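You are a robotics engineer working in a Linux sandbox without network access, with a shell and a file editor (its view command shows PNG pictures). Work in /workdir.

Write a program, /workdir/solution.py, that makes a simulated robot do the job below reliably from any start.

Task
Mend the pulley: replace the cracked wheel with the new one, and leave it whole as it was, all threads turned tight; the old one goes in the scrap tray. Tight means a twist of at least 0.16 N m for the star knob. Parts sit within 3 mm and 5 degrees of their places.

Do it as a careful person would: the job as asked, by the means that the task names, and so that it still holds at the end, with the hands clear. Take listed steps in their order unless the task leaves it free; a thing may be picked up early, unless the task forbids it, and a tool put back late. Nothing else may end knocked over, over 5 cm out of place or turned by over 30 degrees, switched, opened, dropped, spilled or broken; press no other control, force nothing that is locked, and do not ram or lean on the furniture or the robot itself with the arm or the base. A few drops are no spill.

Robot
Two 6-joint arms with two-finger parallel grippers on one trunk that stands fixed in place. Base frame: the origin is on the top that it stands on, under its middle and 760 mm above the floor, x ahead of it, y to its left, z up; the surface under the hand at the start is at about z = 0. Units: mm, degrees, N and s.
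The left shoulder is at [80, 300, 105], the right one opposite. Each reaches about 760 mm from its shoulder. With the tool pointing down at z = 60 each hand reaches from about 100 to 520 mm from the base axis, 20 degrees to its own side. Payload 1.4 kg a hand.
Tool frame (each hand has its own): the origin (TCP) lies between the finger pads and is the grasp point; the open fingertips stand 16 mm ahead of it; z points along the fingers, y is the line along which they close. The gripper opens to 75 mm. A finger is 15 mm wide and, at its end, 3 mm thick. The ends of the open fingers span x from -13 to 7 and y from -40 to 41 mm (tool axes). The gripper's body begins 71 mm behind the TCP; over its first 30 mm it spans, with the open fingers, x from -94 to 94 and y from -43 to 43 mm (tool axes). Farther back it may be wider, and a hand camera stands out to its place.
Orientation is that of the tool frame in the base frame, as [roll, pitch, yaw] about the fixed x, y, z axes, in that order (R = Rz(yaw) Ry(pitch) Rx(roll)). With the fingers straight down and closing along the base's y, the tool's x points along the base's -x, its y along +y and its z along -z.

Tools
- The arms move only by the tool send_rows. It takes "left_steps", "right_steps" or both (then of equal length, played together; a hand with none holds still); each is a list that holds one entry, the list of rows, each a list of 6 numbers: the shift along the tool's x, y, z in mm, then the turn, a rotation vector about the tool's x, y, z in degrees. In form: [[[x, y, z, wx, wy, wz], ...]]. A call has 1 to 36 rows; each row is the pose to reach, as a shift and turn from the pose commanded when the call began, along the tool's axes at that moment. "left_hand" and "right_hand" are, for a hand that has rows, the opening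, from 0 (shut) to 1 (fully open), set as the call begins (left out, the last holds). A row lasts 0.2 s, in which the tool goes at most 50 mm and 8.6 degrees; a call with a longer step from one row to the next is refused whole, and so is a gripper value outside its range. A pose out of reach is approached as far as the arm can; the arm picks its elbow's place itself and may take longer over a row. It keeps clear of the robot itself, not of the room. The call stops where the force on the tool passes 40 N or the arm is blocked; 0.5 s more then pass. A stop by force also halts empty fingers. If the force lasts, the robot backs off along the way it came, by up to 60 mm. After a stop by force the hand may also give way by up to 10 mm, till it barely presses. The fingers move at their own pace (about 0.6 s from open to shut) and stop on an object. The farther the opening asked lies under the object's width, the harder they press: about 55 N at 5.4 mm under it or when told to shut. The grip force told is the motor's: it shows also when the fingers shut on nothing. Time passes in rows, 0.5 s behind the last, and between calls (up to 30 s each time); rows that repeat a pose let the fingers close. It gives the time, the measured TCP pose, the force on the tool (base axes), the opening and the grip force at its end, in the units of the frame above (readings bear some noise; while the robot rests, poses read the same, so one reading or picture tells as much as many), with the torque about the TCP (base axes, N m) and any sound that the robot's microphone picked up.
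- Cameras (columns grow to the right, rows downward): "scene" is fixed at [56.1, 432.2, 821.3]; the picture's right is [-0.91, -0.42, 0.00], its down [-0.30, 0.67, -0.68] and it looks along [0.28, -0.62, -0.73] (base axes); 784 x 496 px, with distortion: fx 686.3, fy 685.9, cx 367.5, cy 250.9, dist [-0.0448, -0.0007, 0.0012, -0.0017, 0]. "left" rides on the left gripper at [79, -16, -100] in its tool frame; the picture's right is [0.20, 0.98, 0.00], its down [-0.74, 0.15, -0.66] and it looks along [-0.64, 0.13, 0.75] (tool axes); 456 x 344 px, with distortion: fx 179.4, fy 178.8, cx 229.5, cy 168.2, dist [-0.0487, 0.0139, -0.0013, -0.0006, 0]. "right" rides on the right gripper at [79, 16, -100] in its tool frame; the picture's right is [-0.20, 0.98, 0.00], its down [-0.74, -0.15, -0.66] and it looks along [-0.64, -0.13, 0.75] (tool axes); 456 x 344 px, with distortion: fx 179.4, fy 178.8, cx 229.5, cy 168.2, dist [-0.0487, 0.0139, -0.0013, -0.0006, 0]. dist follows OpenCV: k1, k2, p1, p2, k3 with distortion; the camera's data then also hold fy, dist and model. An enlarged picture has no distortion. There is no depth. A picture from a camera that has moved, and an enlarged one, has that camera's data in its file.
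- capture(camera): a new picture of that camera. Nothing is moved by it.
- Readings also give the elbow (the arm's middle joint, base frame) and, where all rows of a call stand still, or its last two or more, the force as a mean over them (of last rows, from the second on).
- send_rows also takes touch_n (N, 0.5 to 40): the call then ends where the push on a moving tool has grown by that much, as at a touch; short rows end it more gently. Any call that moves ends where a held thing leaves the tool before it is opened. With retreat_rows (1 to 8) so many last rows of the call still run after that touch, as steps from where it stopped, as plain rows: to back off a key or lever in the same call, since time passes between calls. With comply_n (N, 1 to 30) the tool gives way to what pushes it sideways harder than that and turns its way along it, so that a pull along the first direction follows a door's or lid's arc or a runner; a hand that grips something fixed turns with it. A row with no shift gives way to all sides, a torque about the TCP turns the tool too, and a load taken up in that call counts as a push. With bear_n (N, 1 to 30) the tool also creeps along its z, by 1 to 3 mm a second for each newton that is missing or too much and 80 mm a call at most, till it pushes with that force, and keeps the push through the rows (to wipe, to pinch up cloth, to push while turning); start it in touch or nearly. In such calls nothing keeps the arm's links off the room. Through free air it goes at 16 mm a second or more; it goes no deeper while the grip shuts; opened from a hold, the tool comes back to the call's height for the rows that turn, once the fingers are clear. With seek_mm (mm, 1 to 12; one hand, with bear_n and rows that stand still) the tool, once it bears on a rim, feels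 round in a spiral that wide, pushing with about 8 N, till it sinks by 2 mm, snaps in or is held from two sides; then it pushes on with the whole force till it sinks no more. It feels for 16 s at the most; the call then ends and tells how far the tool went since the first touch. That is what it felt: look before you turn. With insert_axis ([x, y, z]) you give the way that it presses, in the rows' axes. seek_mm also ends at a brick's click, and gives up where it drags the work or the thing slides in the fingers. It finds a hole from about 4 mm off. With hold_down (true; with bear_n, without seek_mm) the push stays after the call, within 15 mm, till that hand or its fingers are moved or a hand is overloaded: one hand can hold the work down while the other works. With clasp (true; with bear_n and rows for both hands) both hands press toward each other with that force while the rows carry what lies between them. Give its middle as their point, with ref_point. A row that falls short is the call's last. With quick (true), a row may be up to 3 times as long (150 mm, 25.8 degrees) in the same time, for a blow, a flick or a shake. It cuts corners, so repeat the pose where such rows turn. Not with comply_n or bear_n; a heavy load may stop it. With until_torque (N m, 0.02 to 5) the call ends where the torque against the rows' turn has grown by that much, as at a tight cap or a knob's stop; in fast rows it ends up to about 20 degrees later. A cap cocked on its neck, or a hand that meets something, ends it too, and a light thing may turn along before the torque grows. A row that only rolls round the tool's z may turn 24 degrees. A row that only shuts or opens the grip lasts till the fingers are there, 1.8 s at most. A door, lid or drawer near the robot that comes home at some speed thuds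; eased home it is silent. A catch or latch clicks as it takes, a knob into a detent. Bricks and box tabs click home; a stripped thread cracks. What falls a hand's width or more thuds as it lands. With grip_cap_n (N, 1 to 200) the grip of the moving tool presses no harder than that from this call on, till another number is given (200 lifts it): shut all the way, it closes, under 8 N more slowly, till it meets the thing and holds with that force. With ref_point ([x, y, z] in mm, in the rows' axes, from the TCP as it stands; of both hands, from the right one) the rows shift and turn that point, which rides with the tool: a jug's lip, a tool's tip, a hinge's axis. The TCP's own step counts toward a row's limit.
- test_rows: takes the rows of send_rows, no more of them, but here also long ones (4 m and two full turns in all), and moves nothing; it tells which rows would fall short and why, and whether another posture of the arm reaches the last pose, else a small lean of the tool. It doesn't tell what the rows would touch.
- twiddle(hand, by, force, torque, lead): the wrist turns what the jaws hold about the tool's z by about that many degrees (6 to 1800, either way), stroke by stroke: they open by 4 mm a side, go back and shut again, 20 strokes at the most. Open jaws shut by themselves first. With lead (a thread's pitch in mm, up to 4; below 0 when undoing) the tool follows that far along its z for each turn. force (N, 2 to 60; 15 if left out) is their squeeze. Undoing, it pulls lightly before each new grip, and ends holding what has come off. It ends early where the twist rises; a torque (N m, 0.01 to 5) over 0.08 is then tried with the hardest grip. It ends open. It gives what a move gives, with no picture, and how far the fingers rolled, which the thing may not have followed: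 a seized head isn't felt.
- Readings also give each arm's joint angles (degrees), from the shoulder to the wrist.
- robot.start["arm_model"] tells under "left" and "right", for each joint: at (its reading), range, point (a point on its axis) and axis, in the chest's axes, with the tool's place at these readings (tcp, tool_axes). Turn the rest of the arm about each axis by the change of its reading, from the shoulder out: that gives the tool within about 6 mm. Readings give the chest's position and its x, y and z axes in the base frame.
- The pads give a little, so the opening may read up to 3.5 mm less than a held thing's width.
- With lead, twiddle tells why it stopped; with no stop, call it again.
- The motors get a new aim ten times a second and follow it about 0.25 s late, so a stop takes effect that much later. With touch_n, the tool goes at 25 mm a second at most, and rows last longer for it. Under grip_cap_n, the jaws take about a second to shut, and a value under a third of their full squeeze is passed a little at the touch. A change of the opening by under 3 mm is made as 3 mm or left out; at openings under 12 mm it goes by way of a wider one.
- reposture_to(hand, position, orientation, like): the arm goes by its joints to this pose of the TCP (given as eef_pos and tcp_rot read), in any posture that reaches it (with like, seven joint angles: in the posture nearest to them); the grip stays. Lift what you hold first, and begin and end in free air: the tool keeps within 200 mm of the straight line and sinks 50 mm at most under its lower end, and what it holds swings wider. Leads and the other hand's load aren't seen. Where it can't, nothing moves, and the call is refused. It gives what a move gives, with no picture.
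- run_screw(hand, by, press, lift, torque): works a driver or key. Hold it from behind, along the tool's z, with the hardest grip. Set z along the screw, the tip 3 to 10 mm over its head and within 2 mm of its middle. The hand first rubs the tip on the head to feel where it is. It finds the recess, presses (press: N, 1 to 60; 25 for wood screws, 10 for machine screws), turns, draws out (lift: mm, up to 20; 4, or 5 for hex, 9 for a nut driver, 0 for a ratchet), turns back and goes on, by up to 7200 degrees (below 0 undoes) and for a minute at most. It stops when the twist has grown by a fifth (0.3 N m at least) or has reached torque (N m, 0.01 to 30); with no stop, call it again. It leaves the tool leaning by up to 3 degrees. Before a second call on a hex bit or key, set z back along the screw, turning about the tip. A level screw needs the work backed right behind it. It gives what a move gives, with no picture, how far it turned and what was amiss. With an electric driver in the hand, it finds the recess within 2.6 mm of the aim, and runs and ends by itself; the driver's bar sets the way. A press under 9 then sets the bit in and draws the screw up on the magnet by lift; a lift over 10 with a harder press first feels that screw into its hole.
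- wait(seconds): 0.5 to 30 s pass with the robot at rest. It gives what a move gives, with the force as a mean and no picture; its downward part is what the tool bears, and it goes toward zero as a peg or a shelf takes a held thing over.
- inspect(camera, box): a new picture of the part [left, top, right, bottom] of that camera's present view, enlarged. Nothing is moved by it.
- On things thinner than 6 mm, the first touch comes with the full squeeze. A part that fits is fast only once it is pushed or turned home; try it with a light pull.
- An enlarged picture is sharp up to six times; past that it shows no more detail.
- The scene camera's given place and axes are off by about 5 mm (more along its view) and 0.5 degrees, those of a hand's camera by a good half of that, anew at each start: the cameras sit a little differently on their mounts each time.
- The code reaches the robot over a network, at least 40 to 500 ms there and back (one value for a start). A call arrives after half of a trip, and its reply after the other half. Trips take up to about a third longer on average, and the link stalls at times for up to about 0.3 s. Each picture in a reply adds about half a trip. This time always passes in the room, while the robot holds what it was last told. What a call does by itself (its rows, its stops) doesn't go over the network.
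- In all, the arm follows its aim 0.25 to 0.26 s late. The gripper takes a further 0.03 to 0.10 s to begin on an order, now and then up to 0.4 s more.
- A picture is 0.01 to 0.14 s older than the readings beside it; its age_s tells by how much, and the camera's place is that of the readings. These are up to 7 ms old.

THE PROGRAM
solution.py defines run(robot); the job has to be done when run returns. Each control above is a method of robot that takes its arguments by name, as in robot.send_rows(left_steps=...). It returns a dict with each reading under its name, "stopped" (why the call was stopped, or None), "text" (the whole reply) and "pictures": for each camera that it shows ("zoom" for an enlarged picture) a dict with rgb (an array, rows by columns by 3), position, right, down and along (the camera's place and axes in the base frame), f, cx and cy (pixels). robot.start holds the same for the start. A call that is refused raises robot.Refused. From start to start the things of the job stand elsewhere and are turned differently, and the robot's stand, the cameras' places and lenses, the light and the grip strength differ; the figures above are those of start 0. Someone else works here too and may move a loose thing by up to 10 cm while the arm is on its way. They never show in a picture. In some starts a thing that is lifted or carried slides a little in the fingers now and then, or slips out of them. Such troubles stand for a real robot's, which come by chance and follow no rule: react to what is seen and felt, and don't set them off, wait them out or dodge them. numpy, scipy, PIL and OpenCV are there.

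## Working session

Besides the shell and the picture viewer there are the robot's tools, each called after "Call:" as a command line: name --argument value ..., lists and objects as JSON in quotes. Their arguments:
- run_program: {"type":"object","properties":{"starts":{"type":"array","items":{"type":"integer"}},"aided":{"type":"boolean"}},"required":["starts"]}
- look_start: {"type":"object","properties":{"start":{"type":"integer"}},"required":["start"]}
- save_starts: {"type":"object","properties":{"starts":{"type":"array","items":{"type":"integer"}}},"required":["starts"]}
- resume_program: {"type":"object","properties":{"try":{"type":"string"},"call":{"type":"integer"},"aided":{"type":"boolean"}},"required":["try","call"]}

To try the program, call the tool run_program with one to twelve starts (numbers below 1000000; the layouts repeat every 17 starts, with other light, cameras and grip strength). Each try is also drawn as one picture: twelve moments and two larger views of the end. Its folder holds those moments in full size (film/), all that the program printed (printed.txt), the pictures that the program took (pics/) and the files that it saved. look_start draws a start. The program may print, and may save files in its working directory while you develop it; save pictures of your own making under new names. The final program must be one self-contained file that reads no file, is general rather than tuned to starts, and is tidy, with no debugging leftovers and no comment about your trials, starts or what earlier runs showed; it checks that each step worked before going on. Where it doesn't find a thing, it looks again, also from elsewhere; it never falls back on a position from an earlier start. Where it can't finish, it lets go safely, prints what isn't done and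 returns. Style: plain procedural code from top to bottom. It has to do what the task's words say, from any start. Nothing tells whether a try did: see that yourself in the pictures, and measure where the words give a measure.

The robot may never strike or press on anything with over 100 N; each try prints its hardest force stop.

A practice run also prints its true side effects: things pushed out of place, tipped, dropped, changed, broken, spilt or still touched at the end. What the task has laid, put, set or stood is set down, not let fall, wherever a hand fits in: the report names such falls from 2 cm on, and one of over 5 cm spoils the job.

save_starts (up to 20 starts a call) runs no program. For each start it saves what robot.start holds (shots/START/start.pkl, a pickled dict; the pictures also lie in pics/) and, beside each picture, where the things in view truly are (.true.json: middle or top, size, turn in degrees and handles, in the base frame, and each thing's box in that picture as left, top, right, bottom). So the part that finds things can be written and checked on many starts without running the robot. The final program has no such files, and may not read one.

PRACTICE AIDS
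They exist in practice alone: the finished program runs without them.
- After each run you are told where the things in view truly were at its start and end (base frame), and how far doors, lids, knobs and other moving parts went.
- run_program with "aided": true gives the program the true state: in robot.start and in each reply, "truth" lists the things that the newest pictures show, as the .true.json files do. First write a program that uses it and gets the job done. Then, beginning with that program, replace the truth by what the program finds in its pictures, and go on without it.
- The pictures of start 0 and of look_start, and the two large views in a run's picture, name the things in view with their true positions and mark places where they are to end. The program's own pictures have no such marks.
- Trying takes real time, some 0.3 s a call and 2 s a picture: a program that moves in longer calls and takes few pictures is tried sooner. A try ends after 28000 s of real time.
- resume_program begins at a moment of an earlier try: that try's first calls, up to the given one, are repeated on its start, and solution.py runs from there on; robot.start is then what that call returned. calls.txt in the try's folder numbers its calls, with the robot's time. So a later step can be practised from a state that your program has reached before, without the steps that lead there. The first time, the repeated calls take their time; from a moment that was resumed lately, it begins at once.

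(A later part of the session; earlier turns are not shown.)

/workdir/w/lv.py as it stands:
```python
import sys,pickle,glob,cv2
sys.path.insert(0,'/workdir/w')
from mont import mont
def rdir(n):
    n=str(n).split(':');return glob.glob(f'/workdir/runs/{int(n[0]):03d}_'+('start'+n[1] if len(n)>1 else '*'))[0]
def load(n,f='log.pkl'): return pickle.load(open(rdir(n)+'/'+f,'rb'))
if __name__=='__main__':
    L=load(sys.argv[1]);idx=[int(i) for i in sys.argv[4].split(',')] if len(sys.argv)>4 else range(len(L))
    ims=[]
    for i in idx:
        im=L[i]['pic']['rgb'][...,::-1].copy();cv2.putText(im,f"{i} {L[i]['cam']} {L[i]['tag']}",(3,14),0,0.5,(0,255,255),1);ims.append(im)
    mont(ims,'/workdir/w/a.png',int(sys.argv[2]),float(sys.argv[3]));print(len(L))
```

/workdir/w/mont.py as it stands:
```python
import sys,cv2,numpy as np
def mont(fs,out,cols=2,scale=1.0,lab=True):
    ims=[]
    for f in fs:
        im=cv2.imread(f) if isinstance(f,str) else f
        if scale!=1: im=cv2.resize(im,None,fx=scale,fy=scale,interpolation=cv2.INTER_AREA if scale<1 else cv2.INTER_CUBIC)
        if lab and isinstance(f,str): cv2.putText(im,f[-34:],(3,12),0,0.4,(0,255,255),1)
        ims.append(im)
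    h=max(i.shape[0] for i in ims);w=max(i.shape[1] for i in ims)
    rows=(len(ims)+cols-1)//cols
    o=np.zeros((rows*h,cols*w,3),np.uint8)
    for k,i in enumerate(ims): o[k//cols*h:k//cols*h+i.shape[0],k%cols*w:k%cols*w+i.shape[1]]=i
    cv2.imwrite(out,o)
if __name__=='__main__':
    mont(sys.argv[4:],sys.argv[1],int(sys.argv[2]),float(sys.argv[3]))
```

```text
truly, at the end (base frame, mm): pulley block middle [176.0, 0.0, 48.0], turned -88.0 degrees; new wheel middle [157.0, 0.0, 38.0], turned -144.0 degrees; pulley cover middle [158.0, -1.0, 76.0], turned -88.0 degrees; star knob middle [157.0, -1.0, 95.0], turned -59.0 degrees; cracked wheel middle [274.0, -183.0, 26.0], turned -132.0 degrees; scrap tray top [273.0, -182.0, 4.0], turned -93.0 degrees; table box left latch middle [237.0, -377.0, 119.0], turned to 148.0 degrees (shut 0.0, open 150.0); scrap tray middle [273.0, -182.0, 17.0], turned -93.0 degrees; left pulley parts tray middle [294.0, 201.0, 8.0], turned -89.0 degrees; storage box middle [240.0, -550.0, 80.0], turned -89.0 degrees; tee shirt middle [436.0, 510.0, 22.0], its own corners (two of the hem, then the upper outer ends) [[691.0, 396.0, 3.0], [690.0, 559.0, 9.0], [346.0, 605.0, 35.0], [335.0, 403.0, 46.0]], the middle of its top edge [215.0, 514.0, 8.0], 34% lying open; table box carry handle middle [487.0, -540.0, 18.0], turned to -0.0 degrees (shut 0.0, open 92.0); box lid middle [500.0, -540.0, 7.0], turned -92.0 degrees
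truly, parts that move: table box left latch turns from 0 (shut) to 150 (open) degrees: 148 at the start, 148 to 148 on the way, 148 at the end; table box carry handle turns from 0 (shut) to 92 (open) degrees: -0 at the start, -0 to -0 on the way, -0 at the end; table box right latch turns from 0 (shut) to 150 (open) degrees: 148 at the start, 148 to 148 on the way, 148 at the end
Trying again: the spacer is not where it was.
The pulley is mended.
wall 3087 t 1130.7 calls 551

start 110: the program ran to its end; ended at 1268 s after 602 calls; force stops 0; side effects: none; picture: runs/015_start110/film.png
truly, at the start (base frame, mm): pulley block middle [358.0, -8.0, 48.0], turned -97.0 degrees; new wheel middle [353.0, 222.0, 26.0], turned -90.0 degrees; pulley cover middle [339.0, -6.0, 76.0], turned -97.0 degrees; star knob middle [339.0, -6.0, 95.0], turned -97.0 degrees; cracked wheel middle [339.0, -6.0, 38.0], turned -97.0 degrees; scrap tray top [314.0, -236.0, 4.0], turned -92.0 degrees; scrap tray middle [314.0, -236.0, 17.0], turned -92.0 degrees; table box left latch middle [237.0, -377.0, 119.0], turned to 148.0 degrees (shut 0.0, open 150.0); left pulley parts tray middle [278.0, 222.0, 8.0], turned -90.0 degrees; tee shirt middle [436.0, 510.0, 22.0], its own corners (two of the hem, then the upper outer ends) [[691.0, 396.0, 3.0], [690.0, 559.0, 9.0], [346.0, 605.0, 35.0], [335.0, 403.0, 46.0]], the middle of its top edge [215.0, 514.0, 8.0], 34% lying open; table box carry handle middle [487.0, -540.0, 18.0], turned to -0.0 degrees (shut 0.0, open 92.0); box lid middle [500.0, -540.0, 7.0], turned -92.0 degrees; storage box middle [240.0, -550.0, 80.0], turned -89.0 degrees; cable pulley leaflet middle [576.0, 0.0, 133.0], turned -85.0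 degrees; shorts middle [439.0, 709.0, 10.0], its own corners (two of the hem, then the upper outer ends) [[177.0, 806.0, 2.0], [227.0, 575.0, 2.0], [692.0, 638.0, 14.0], [637.0, 836.0, 2.0]], the middle of its top edge [672.0, 720.0, 6.0], 49% lying open
truly, at the end (base frame, mm): pulley block middle [358.0, -9.0, 48.0], turned -97.0 degrees; new wheel middle [338.0, -6.0, 38.0], turned -121.0 degrees; brass spacer middle [339.0, -6.0, 66.0], turned -117.0 degrees; pulley cover middle [338.0, -6.0, 76.0], turned -98.0 degrees; star knob middle [338.0, -6.0, 95.0], turned -47.0 degrees; cracked wheel middle [314.0, -236.0, 26.0], turned -130.0 degrees; scrap tray top [314.0, -236.0, 4.0], turned -92.0 degrees; table box left latch middle [237.0, -377.0, 119.0], turned to 148.0 degrees (shut 0.0, open 150.0); scrap tray middle [314.0, -236.0, 17.0], turned -92.0 degrees; left pulley parts tray middle [278.0, 222.0, 8.0], turned -90.0 degrees; storage box middle [240.0, -550.0, 80.0], turned -89.0 degrees; tee shirt middle [436.0, 510.0, 22.0], its own corners (two of the hem, then the upper outer ends) [[691.0, 396.0, 3.0], [690.0, 559.0, 9.0], [346.0, 605.0, 35.0], [335.0, 403.0, 46.0]], the middle of its top edge [215.0, 514.0, 8.0], 34% lying open; table box carry handle middle [487.0, -540.0, 18.0], turned to -0.0 degrees (shut 0.0, open 92.0); box lid middle [500.0, -540.0, 7.0], turned -92.0 degrees; cable pulley leaflet middle [576.0, 0.0, 133.0], turned -85.0 degrees
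truly, parts that move: table box left latch turns from 0 (shut) to 150 (open) degrees: 148 at the start, 148 to 148 on the way, 148 at the end; table box carry handle turns from 0 (shut) to 92 (open) degrees: -0 at the start, -0 to -0 on the way, -0 at the end; table box right latch turns from 0 (shut) to 150 (open) degrees: 148 at the start, 148 to 148 on the way, 148 at the end
Trying again: the cover slipped out of the fingers.
Trying again: the knob slipped out of the fingers.
The pulley is mended.
wall 3335 t 1268.0 calls 602

start 111: the program ran to its end; ended at 1084 s after 547 calls; force stops 0; side effects: none; picture: runs/015_start111/film.png
truly, at the start (base frame, mm): pulley block middle [253.0, 37.0, 48.0], turned -89.0 degrees; new wheel middle [458.0, 283.0, 26.0], turned -87.0 degrees; pulley cover middle [233.0, 36.0, 76.0], turned -89.0 degrees; star knob middle [233.0, 36.0, 95.0], turned -89.0 degrees; cracked wheel middle [233.0, 36.0, 38.0], turned -89.0 degrees; scrap tray top [352.0, -231.0, 4.0], turned -68.0 degrees; table box left latch middle [337.0, -377.0, 119.0], turned to 148.0 degrees (shut 0.0, open 150.0); left pulley parts tray middle [383.0, 279.0, 8.0], turned -87.0 degrees; scrap tray middle [352.0, -231.0, 17.0], turned -68.0 degrees; storage box middle [340.0, -550.0, 80.0], turned -89.0 degrees; tee shirt middle [536.0, 510.0, 22.0], its own corners (two of the hem, then the upper outer ends) [[791.0, 396.0, 3.0], [790.0, 559.0, 9.0], [446.0, 605.0, 35.0], [435.0, 403.0, 46.0]], the middle of its top edge [315.0, 514.0, 8.0], 34% lying open; table box carry handle middle [587.0, -540.0, 18.0], turned to -0.0 degrees (shut 0.0, open 92.0); box lid middle [600.0, -540.0, 7.0], turned -92.0 degrees; green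 t-shirt middle [113.0, -530.0, 30.0], its own corners (two of the hem, then the upper outer ends) [[36.0, -509.0, 2.0], [102.0, -559.0, 5.0], [101.0, -616.0, 1.0], [58.0, -441.0, 1.0]], the middle of its top edge [212.0, -555.0, 9.0], 18% lying open; cable pulley leaflet middle [709.0, -3.0, 133.0], turned -86.0 degrees; table box right latch middle [343.0, -723.0, 119.0], turned to 148.0 degrees (shut 0.0, open 150.0)
truly, at the end (base frame, mm): pulley block middle [252.0, 36.0, 48.0], turned -89.0 degrees; new wheel middle [233.0, 37.0, 38.0], turned -141.0 degrees; pulley cover middle [233.0, 36.0, 76.0], turned -89.0 degrees; star knob middle [233.0, 36.0, 95.0], turned -62.0 degrees; cracked wheel middle [352.0, -231.0, 26.0], turned -138.0 degrees; scrap tray top [352.0, -231.0, 4.0], turned -68.0 degrees; table box left latch middle [337.0, -377.0, 119.0], turned to 148.0 degrees (shut 0.0, open 150.0); scrap tray middle [352.0, -231.0, 17.0], turned -68.0 degrees; left pulley parts tray middle [383.0, 279.0, 8.0], turned -87.0 degrees; storage box middle [340.0, -550.0, 80.0], turned -89.0 degrees; green t-shirt middle [113.0, -530.0, 30.0], its own corners (two of the hem, then the upper outer ends) [[36.0, -509.0, 2.0], [102.0, -559.0, 5.0], [101.0, -616.0, 1.0], [58.0, -441.0, 1.0]], the middle of its top edge [212.0, -555.0, 9.0], 18% lying open; tee shirt middle [536.0, 510.0, 22.0], its own corners (two of the hem, then the upper outer ends) [[791.0, 396.0, 3.0], [790.0, 559.0, 9.0], [446.0, 605.0, 35.0], [435.0, 403.0, 46.0]], the middle of its top edge [315.0, 514.0, 8.0], 34% lying open; table box right latch middle [343.0, -723.0, 119.0], turned to 148.0 degrees (shut 0.0, open 150.0); table box carry handle middle [587.0, -540.0, 18.0], turned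 to -0.0 degrees (shut 0.0, open 92.0)
truly, parts that move: table box left latch turns from 0 (shut) to 150 (open) degrees: 148 at the start, 148 to 148 on the way, 148 at the end; table box carry handle turns from 0 (shut) to 92 (open) degrees: -0 at the start, -0 to -0 on the way, -0 at the end; table box right latch turns from 0 (shut) to 150 (open) degrees: 148 at the start, 148 to 148 on the way, 148 at the end
The pulley is mended.
wall 3037 t 1083.9 calls 547

start 112: the program ran to its end; ended at 1084 s after 572 calls; force stops 0; side effects: none; picture: runs/015_start112/film.png
truly, at the start (base frame, mm): pulley block middle [392.0, -35.0, 48.0], turned -92.0 degrees; new wheel middle [390.0, 214.0, 26.0], turned -83.0 degrees; brass spacer middle [373.0, -34.0, 66.0], turned -92.0 degrees; pulley cover middle [373.0, -34.0, 76.0], turned -92.0 degrees; star knob middle [373.0, -34.0, 95.0], turned -92.0 degrees; cracked wheel middle [373.0, -34.0, 38.0], turned -92.0 degrees; scrap tray top [342.0, -250.0, 4.0], turned -92.0 degrees; scrap tray middle [342.0, -250.0, 17.0], turned -92.0 degrees; table box left latch middle [287.0, -427.0, 119.0], turned to 148.0 degrees (shut 0.0, open 150.0); left pulley parts tray middle [316.0, 205.0, 8.0], turned -83.0 degrees; tee shirt middle [486.0, 460.0, 22.0], its own corners (two of the hem, then the upper outer ends) [[741.0, 346.0, 3.0], [740.0, 509.0, 9.0], [396.0, 555.0, 35.0], [385.0, 353.0, 46.0]], the middle of its top edge [265.0, 464.0, 8.0], 34% lying open; storage box middle [290.0, -600.0, 80.0], turned -89.0 degrees; table box carry handle middle [537.0, -590.0, 18.0], turned to -0.0 degrees (shut 0.0, open 92.0); box lid middle [550.0, -590.0, 7.0], turned -92.0 degrees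; cable pulley leaflet middle [655.0, 14.0, 133.0], turned -84.0 degrees; shorts middle [489.0, 659.0, 10.0], its own corners (two of the hem, then the upper outer ends) [[227.0, 756.0, 2.0], [277.0, 525.0, 2.0], [742.0, 588.0, 14.0], [687.0, 786.0, 2.0]], the middle of its top edge [722.0, 670.0, 6.0], 49% lying open
truly, at the end (base frame, mm): pulley block middle [392.0, -35.0, 48.0], turned -92.0 degrees; new wheel middle [372.0, -34.0, 38.0], turned -119.0 degrees; brass spacer middle [373.0, -33.0, 66.0], turned -125.0 degrees; pulley cover middle [373.0, -35.0, 76.0], turned -92.0 degrees; star knob middle [373.0, -34.0, 95.0], turned -95.0 degrees; cracked wheel middle [338.0, -251.0, 26.0], turned -122.0 degrees; scrap tray top [342.0, -250.0, 4.0], turned -92.0 degrees; table box left latch middle [287.0, -427.0, 119.0], turned to 148.0 degrees (shut 0.0, open 150.0); scrap tray middle [342.0, -250.0, 17.0], turned -92.0 degrees; left pulley parts tray middle [316.0, 205.0, 8.0], turned -83.0 degrees; storage box middle [290.0, -600.0, 80.0], turned -89.0 degrees; tee shirt middle [486.0, 460.0, 22.0], its own corners (two of the hem, then the upper outer ends) [[741.0, 346.0, 3.0], [740.0, 509.0, 9.0], [396.0, 555.0, 35.0], [385.0, 353.0, 46.0]], the middle of its top edge [265.0, 464.0, 8.0], 34% lying open; green t-shirt middle [63.0, -580.0, 30.0], its own corners (two of the hem, then the upper outer ends) [[-14.0, -559.0, 2.0], [52.0, -609.0, 5.0], [51.0, -666.0, 1.0], [8.0, -491.0, 1.0]], the middle of its top edge [162.0, -605.0, 9.0], 18% lying open; table box carry handle middle [537.0, -590.0, 18.0], turned to -0.0 degrees (shut 0.0, open 92.0); box lid middle [550.0, -590.0, 7.0], turned -92.0 degrees
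truly, parts that move: table box left latch turns from 0 (shut) to 150 (open) degrees: 148 at the start, 148 to 148 on the way, 148 at the end; table box carry handle turns from 0 (shut) to 92 (open) degrees: -0 at the start, -0 to -0 on the way, -0 at the end
The pulley is mended.
wall 2997 t 1084.4 calls 572

start 113: the program ran to its end; ended at 573 s after 268 calls; force stops 0; side effects: none; picture: runs/015_start113/film.png
truly, at the start (base frame, mm): pulley block middle [375.0, 8.0, 48.0], turned -84.0 degrees; new wheel middle [442.0, 231.0, 26.0], turned -100.0 degrees; pulley cover middle [355.0, 6.0, 76.0], turned -84.0 degrees; star knob middle [355.0, 6.0, 95.0], turned -84.0 degrees; cracked wheel middle [355.0, 6.0, 38.0], turned -84.0 degrees; scrap tray top [409.0, -243.0, 4.0], turned -85.0 degrees; table box left latch middle [337.0, -377.0, 119.0], turned to 148.0 degrees (shut 0.0, open 150.0); scrap tray middle [409.0, -243.0, 17.0], turned -85.0 degrees; left pulley parts tray middle [369.0, 244.0, 8.0], turned -100.0 degrees; storage box middle [340.0, -550.0, 80.0], turned -89.0 degrees; tee shirt middle [536.0, 510.0, 22.0], its own corners (two of the hem, then the upper outer ends) [[791.0, 396.0, 3.0], [790.0, 559.0, 9.0], [446.0, 605.0, 35.0], [435.0, 403.0, 46.0]], the middle of its top edge [315.0, 514.0, 8.0], 34% lying open; table box carry handle middle [587.0, -540.0, 18.0], turned to -0.0 degrees (shut 0.0, open 92.0); box lid middle [600.0, -540.0, 7.0], turned -92.0 degrees; green t-shirt middle [113.0, -530.0, 30.0], its own corners (two of the hem, then the upper outer ends) [[36.0, -509.0, 2.0], [102.0, -559.0, 5.0], [101.0, -616.0, 1.0], [58.0, -441.0, 1.0]], the middle of its top edge [212.0, -555.0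, 9.0], 18% lying open; cable pulley leaflet middle [708.0, 21.0, 133.0], turned -98.0 degrees
truly, at the end (base frame, mm): pulley block middle [375.0, 8.0, 48.0], turned -84.0 degrees; new wheel middle [442.0, 231.0, 26.0], turned -100.0 degrees; brass spacer middle [358.0, 6.0, 97.0], turned -85.0 degrees; pulley cover middle [268.0, 266.0, 18.0], turned -99.0 degrees; star knob middle [349.0, 248.0, 18.0], turned 30.0 degrees; cracked wheel middle [355.0, 6.0, 38.0], turned -84.0 degrees; scrap tray top [409.0, -243.0, 4.0], turned -85.0 degrees; table box left latch middle [337.0, -377.0, 119.0], turned to 148.0 degrees (shut 0.0, open 150.0); left pulley parts tray middle [369.0, 244.0, 8.0], turned -100.0 degrees; scrap tray middle [409.0, -243.0, 17.0], turned -85.0 degrees; storage box middle [340.0, -550.0, 80.0], turned -89.0 degrees; green t-shirt middle [113.0, -530.0, 30.0], its own corners (two of the hem, then the upper outer ends) [[36.0, -509.0, 2.0], [102.0, -559.0, 5.0], [101.0, -616.0, 1.0], [58.0, -441.0, 1.0]], the middle of its top edge [212.0, -555.0, 9.0], 18% lying open; tee shirt middle [536.0, 510.0, 22.0], its own corners (two of the hem, then the upper outer ends) [[791.0, 396.0, 3.0], [790.0, 559.0, 9.0], [446.0, 605.0, 35.0], [435.0, 403.0, 46.0]], the middle of its top edge [315.0, 514.0, 8.0], 34% lying open; table box right latch middle [343.0, -723.0, 119.0], turned to 148.0 degrees (shut 0.0, open 150.0); table box carry handle middle [587.0, -540.0, 18.0], turned to -0.0 degrees (shut 0.0, open 92.0)
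truly, parts that move: table box left latch turns from 0 (shut) to 150 (open) degrees: 148 at the start, 148 to 148 on the way, 148 at the end; table box carry handle turns from 0 (shut) to 92 (open) degrees: -0 at the start, -0 to -0 on the way, -0 at the end; table box right latch turns from 0 (shut) to 150 (open) degrees: 148 at the start, 148 to 148 on the way, 148 at the end
Trying again: the spacer slipped out of the fingers.
Stopped: the spacer is nowhere to be seen. Not done: take the spacer off; put the old wheel in the scrap tray; fit the new wheel; fit the spacer; fit the cover; set the knob on; turn the knob tight; check the scrap tray.
wall 1582 t 572.5 calls 268

start 114: the program ran to its end; ended at 1189 s after 576 calls; force stops 0; side effects: none; picture: runs/015_start114/film.png
truly, at the start (base frame, mm): pulley block middle [395.0, -21.0, 48.0], turned -84.0 degrees; new wheel middle [394.0, 223.0, 26.0], turned -93.0 degrees; pulley cover middle [376.0, -23.0, 76.0], turned -84.0 degrees; star knob middle [376.0, -23.0, 95.0], turned -84.0 degrees; cracked wheel middle [376.0, -23.0, 38.0], turned -84.0 degrees; scrap tray middle [328.0, -224.0, 17.0], turned -89.0 degrees; left pulley parts tray middle [319.0, 227.0, 8.0], turned -93.0 degrees; table box left latch middle [287.0, -427.0, 119.0], turned to 148.0 degrees (shut 0.0, open 150.0); tee shirt middle [486.0, 460.0, 22.0], its own corners (two of the hem, then the upper outer ends) [[741.0, 346.0, 3.0], [740.0, 509.0, 9.0], [396.0, 555.0, 35.0], [385.0, 353.0, 46.0]], the middle of its top edge [265.0, 464.0, 8.0], 34% lying open; storage box middle [290.0, -600.0, 80.0], turned -89.0 degrees; table box carry handle middle [537.0, -590.0, 18.0], turned to -0.0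 degrees (shut 0.0, open 92.0); box lid middle [550.0, -590.0, 7.0], turned -92.0 degrees; cable pulley leaflet middle [610.0, -5.0, 133.0], turned -87.0 degrees; shorts middle [489.0, 659.0, 10.0], its own corners (two of the hem, then the upper outer ends) [[227.0, 756.0, 2.0], [277.0, 525.0, 2.0], [742.0, 588.0, 14.0], [687.0, 786.0, 2.0]], the middle of its top edge [722.0, 670.0, 6.0], 49% lying open
truly, at the end (base frame, mm): pulley block middle [394.0, -21.0, 48.0], turned -84.0 degrees; new wheel middle [374.0, -24.0, 38.0], turned -126.0 degrees; brass spacer middle [375.0, -23.0, 66.0], turned -103.0 degrees; pulley cover middle [374.0, -23.0, 76.0], turned -84.0 degrees; star knob middle [375.0, -23.0, 95.0], turned -53.0 degrees; cracked wheel middle [327.0, -224.0, 26.0], turned -108.0 degrees; scrap tray top [328.0, -224.0, 4.0], turned -89.0 degrees; table box left latch middle [287.0, -427.0, 119.0], turned to 148.0 degrees (shut 0.0, open 150.0); left pulley parts tray middle [320.0, 227.0, 8.0], turned -93.0 degrees; scrap tray middle [328.0, -224.0, 17.0], turned -89.0 degrees; storage box middle [290.0, -600.0, 80.0], turned -89.0 degrees; tee shirt middle [486.0, 460.0, 22.0], its own corners (two of the hem, then the upper outer ends) [[741.0, 346.0, 3.0], [740.0, 509.0, 9.0], [396.0, 555.0, 35.0], [385.0, 353.0, 46.0]], the middle of its top edge [265.0, 464.0, 8.0], 34% lying open; table box carry handle middle [537.0, -590.0, 18.0], turned to -0.0 degrees (shut 0.0, open 92.0); box lid middle [550.0, -590.0, 7.0], turned -92.0 degrees
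truly, parts that move: table box left latch turns from 0 (shut) to 150 (open) degrees: 148 at the start, 148 to 148 on the way, 148 at the end; table box carry handle turns from 0 (shut) to 92 (open) degrees: -0 at the start, -0 to -0 on the way, -0 at the end
The pulley is mended.
wall 3191 t 1188.5 calls 576
```

```bash
cd /workdir; for s in 104 110 113; do echo == $s; grep -B3 -A1 "left the tool" runs/015_start$s/trace.txt | cut -c1-130 | sed 's/  */ /g'; grep -A14 "MISHAP.*slipped" runs/015_start$s/trace.txt | grep -E "fit|find_on" | cut -c1-130| sed 's/  */ /g'; done; grep -h "!!" runs/015_*/trace.txt | grep -v -E "torque grew|left the tool" | cut -c1-200; grep -A6 "MISHAP" runs/015_start113/trace.txt | grep -o "#[0-9]*" | head -2
```

```text
== 104
 207 468.4 . l [299.1 9.9 83.9 -50.7 19.7 -0.1] e [ 1.3 -1.1 -1.9 0.2 0.3 -0. ] F -1.5 1.7 -1.3 Tz -0.01 g 23.9
 208 469.6 . l [299.5 9.9 86.1 -50.6 19.7 -0.1] e [ 1.7 -1.2 -1.7 0.2 0.3 0.1] F -1.3 1.6 -1.7 Tz 0.0 g 23.9
 209 470.8 . l [299. 10.7 88.4 -50.7 19.6 -0.1] e [ 1.3 -0.4 -3.4 0.2 0.3 -0. ] F -0.2 0.5 -1.7 Tz -0.02 g 23.9
 210 470.8 !! ['stopped in row 4 (left hand): the held thing left the tool; the commanded pose is now the measured one']
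 212 476.6 . l [298.8 9.6 97.5 -50.8 19.6 -0.2] e [-0.3 0. -0.5 0. 0.1 -0.1] F 0.0 0.5 -0.3 Tz -0.01 g 9.1
 214 479.4 fit #41 left spacer 0.97 [ 301.3 8.2 59.7 -110.3 0.2] d [ 1.3 0.4 -0.3 0.1 -0. 0. ]
 214 479.4 => find_on_axle spacer True
 216 484.2 fit #42 left block 0.94 [ 300.2 7.9 -0.1 -110.3 0.2] d [ 0.1 0.4 -0.1 -0.1 0.2 -0. ]
== 110
 395 798.9 => draw_up True
 395 798.9 mount left cover
 395 798.9 travel left [338.5 -7.7 122.8 -98.6 20.3 0.2]
 396 798.9 !! ['stopped in row 6 (left hand): the held thing left the tool; the commanded pose is now the measured one']
 398 806.9 . l [219. 168.7 65.9 -93.5 20. -0.5] e [-0.1 0. -0. 0. 0. 0. ] F -0.6 -0.5 0.4 Tz -0.02 g 0.0
--
 459 909.3 => draw_up True
 459 909.3 mount left knob
 459 909.3 travel left [334.1 -9.1 134.5 -48.3 20. 0. ]
 460 909.3 !! ['stopped in row 7 (left hand): the held thing left the tool; the commanded pose is now the measured one']
 462 916.5 . l [287.3 135.5 80.3 -51.2 20.3 -0.1] e [-0.2 -0. -0.1 0.1 -0. 0. ] F -0.5 0.1 0.2 Tz 0.0 g 0.0
 401 814.1 fit #73 left cover 0.99 [192.1 201. 12.5 86.9 0.4] d [-7. 6.4 12.5 0.4 0.2 0.2]
 401 814.1 fit #73 left cover 0.57 [202.7 255.1 0.3 80.4 11.4] d [ 0.3 -1.3 0.2 -11.1 -2.3 -5.9]
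 401 814.1 fit #73 left cover 0.70 [151.6 190.2 10. 88.2 14.8] d [ -0.3 -0.9 9.9 -3.1 -14.4 -1. ]
 401 814.1 fit #73 left cover 0.99 [192.1 201. 12.5 86.9 0.4] d [ -8.6 -16.1 12.5 0.4 0.1 3.1]
 401 814.1 fit #73 left cover 0.36 [ 212.9 118.8 -26.6 -178.8 2.5] d [ 16.9 -16.3 -26.6 0.1 -2.5 2.1]
 402 814.1 fit #74 left cover 0.99 [192.1 201.1 12.8 86.9 0.6] d [-0. 0.2 0.3 0.1 0.2 0. ]
 465 923.6 fit #85 left knob 0.89 [271.1 166.7 2.4 22.5 0.9] d [-1.8 1.6 2.4 0.8 0.4 -1.7]
 465 923.6 fit #85 left knob 0.66 [355.3 51.2 -0.7 24.9 6.3] d [ 2.4 -5. -0.8 -6.3 1. 16.9]
 465 923.6 fit #85 left knob 0.65 [306.7 59.2 3.1 14.4 8.3] d [ 7.7 -7.4 3. -4.5 -7. -2. ]
 465 923.6 fit #85 left knob 0.58 [291.9 70. 21.6 58.5 11.4] d [-3.5 6.5 21.3 -6.7 -9.3 10.1]
 465 923.6 fit #85 left knob 0.66 [357.3 50.1 -2.2 27.3 6.1] d [ 2.4 0.9 -2.3 -5.5 -2.6 -13. ]
== 113
 229 491.8 => draw_up True
 229 491.8 set_down left spacer parts tray
 229 491.8 travel left [352.1 196.3 35.2 -55.1 19.6 -0. ]
 230 491.8 !! ['stopped in row 4 (left hand): the held thing left the tool; the commanded pose is now the measured one']
 232 499.3 . l [356.1 59.9 132.4 -46.8 19.3 0.7] e [-0. 0.1 0. 0. 0. 0. ] F -0.1 -0.8 -0.2 Tz -0.01 g 0.0
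 234 501.7 fit #41 left spacer 0.00 [417. -3.9 0. 0. 0. ] d [0. 0. 0. 0. 0. 0.]
 234 501.7 fit #41 left spacer 0.62 [431.2 19.5 1.5 0. 1.7] d [-2.9 5. 1.5 -1.6 0.6 0. ]
 234 501.7 fit #41 left spacer 0.00 [402.7 -32.5 0. 0. 0. ] d [0. 0. 0. 0. 0. 0.]
 234 501.7 fit #41 left spacer 0.00 [361.3 -33.9 0. 0. 0. ] d [0. 0. 0. 0. 0. 0.]
 236 504.0 fit #42 left spacer 0.00 [435. 19.3 -1.4 -0. 1. ] d [ 0.9 0.8 -1.4 -0.4 0.9 0. ]
 467  889.9     !! ['left hand out of reach, approached as far as the arm can: row 2 (row 2: joint 4 at its end (1 is at the shoulder); short by 9.0 mm and 0.0 degrees)']
 471  894.0     !! ['left hand out of reach, approached as far as the arm can: row 1 (row 1: joint 4 at its end (1 is at the shoulder); short by 4.0 mm and 0.0 degrees)']
 460  803.3     !! ['left hand out of reach, approached as far as the arm can: row 2 (row 2: joint 4 at its end (1 is at the shoulder); short by 12.0 mm and 0.0 degrees)']
 464  806.2     !! ['left hand out of reach, approached as far as the arm can: row 1 (row 1: joint 4 at its end (1 is at the shoulder); short by 9.0 mm and 0.0 degrees)']
#41
#41
```

```bash
cd /workdir/w; python3 lv.py 15:113 3 0.9 41,42,43,44,45,46; cd ..; grep -c "out of reach" runs/015_*/trace.txt | grep -v ":0"; grep -B4 -A2 "out of reach" runs/015_start105/trace.txt runs/015_start109/trace.txt runs/015_start111/trace.txt -h | cut -c1-120 | sed 's/  */ /g' | head -14
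```

```text
55
runs/015_start106/trace.txt:2
runs/015_start112/trace.txt:2
```

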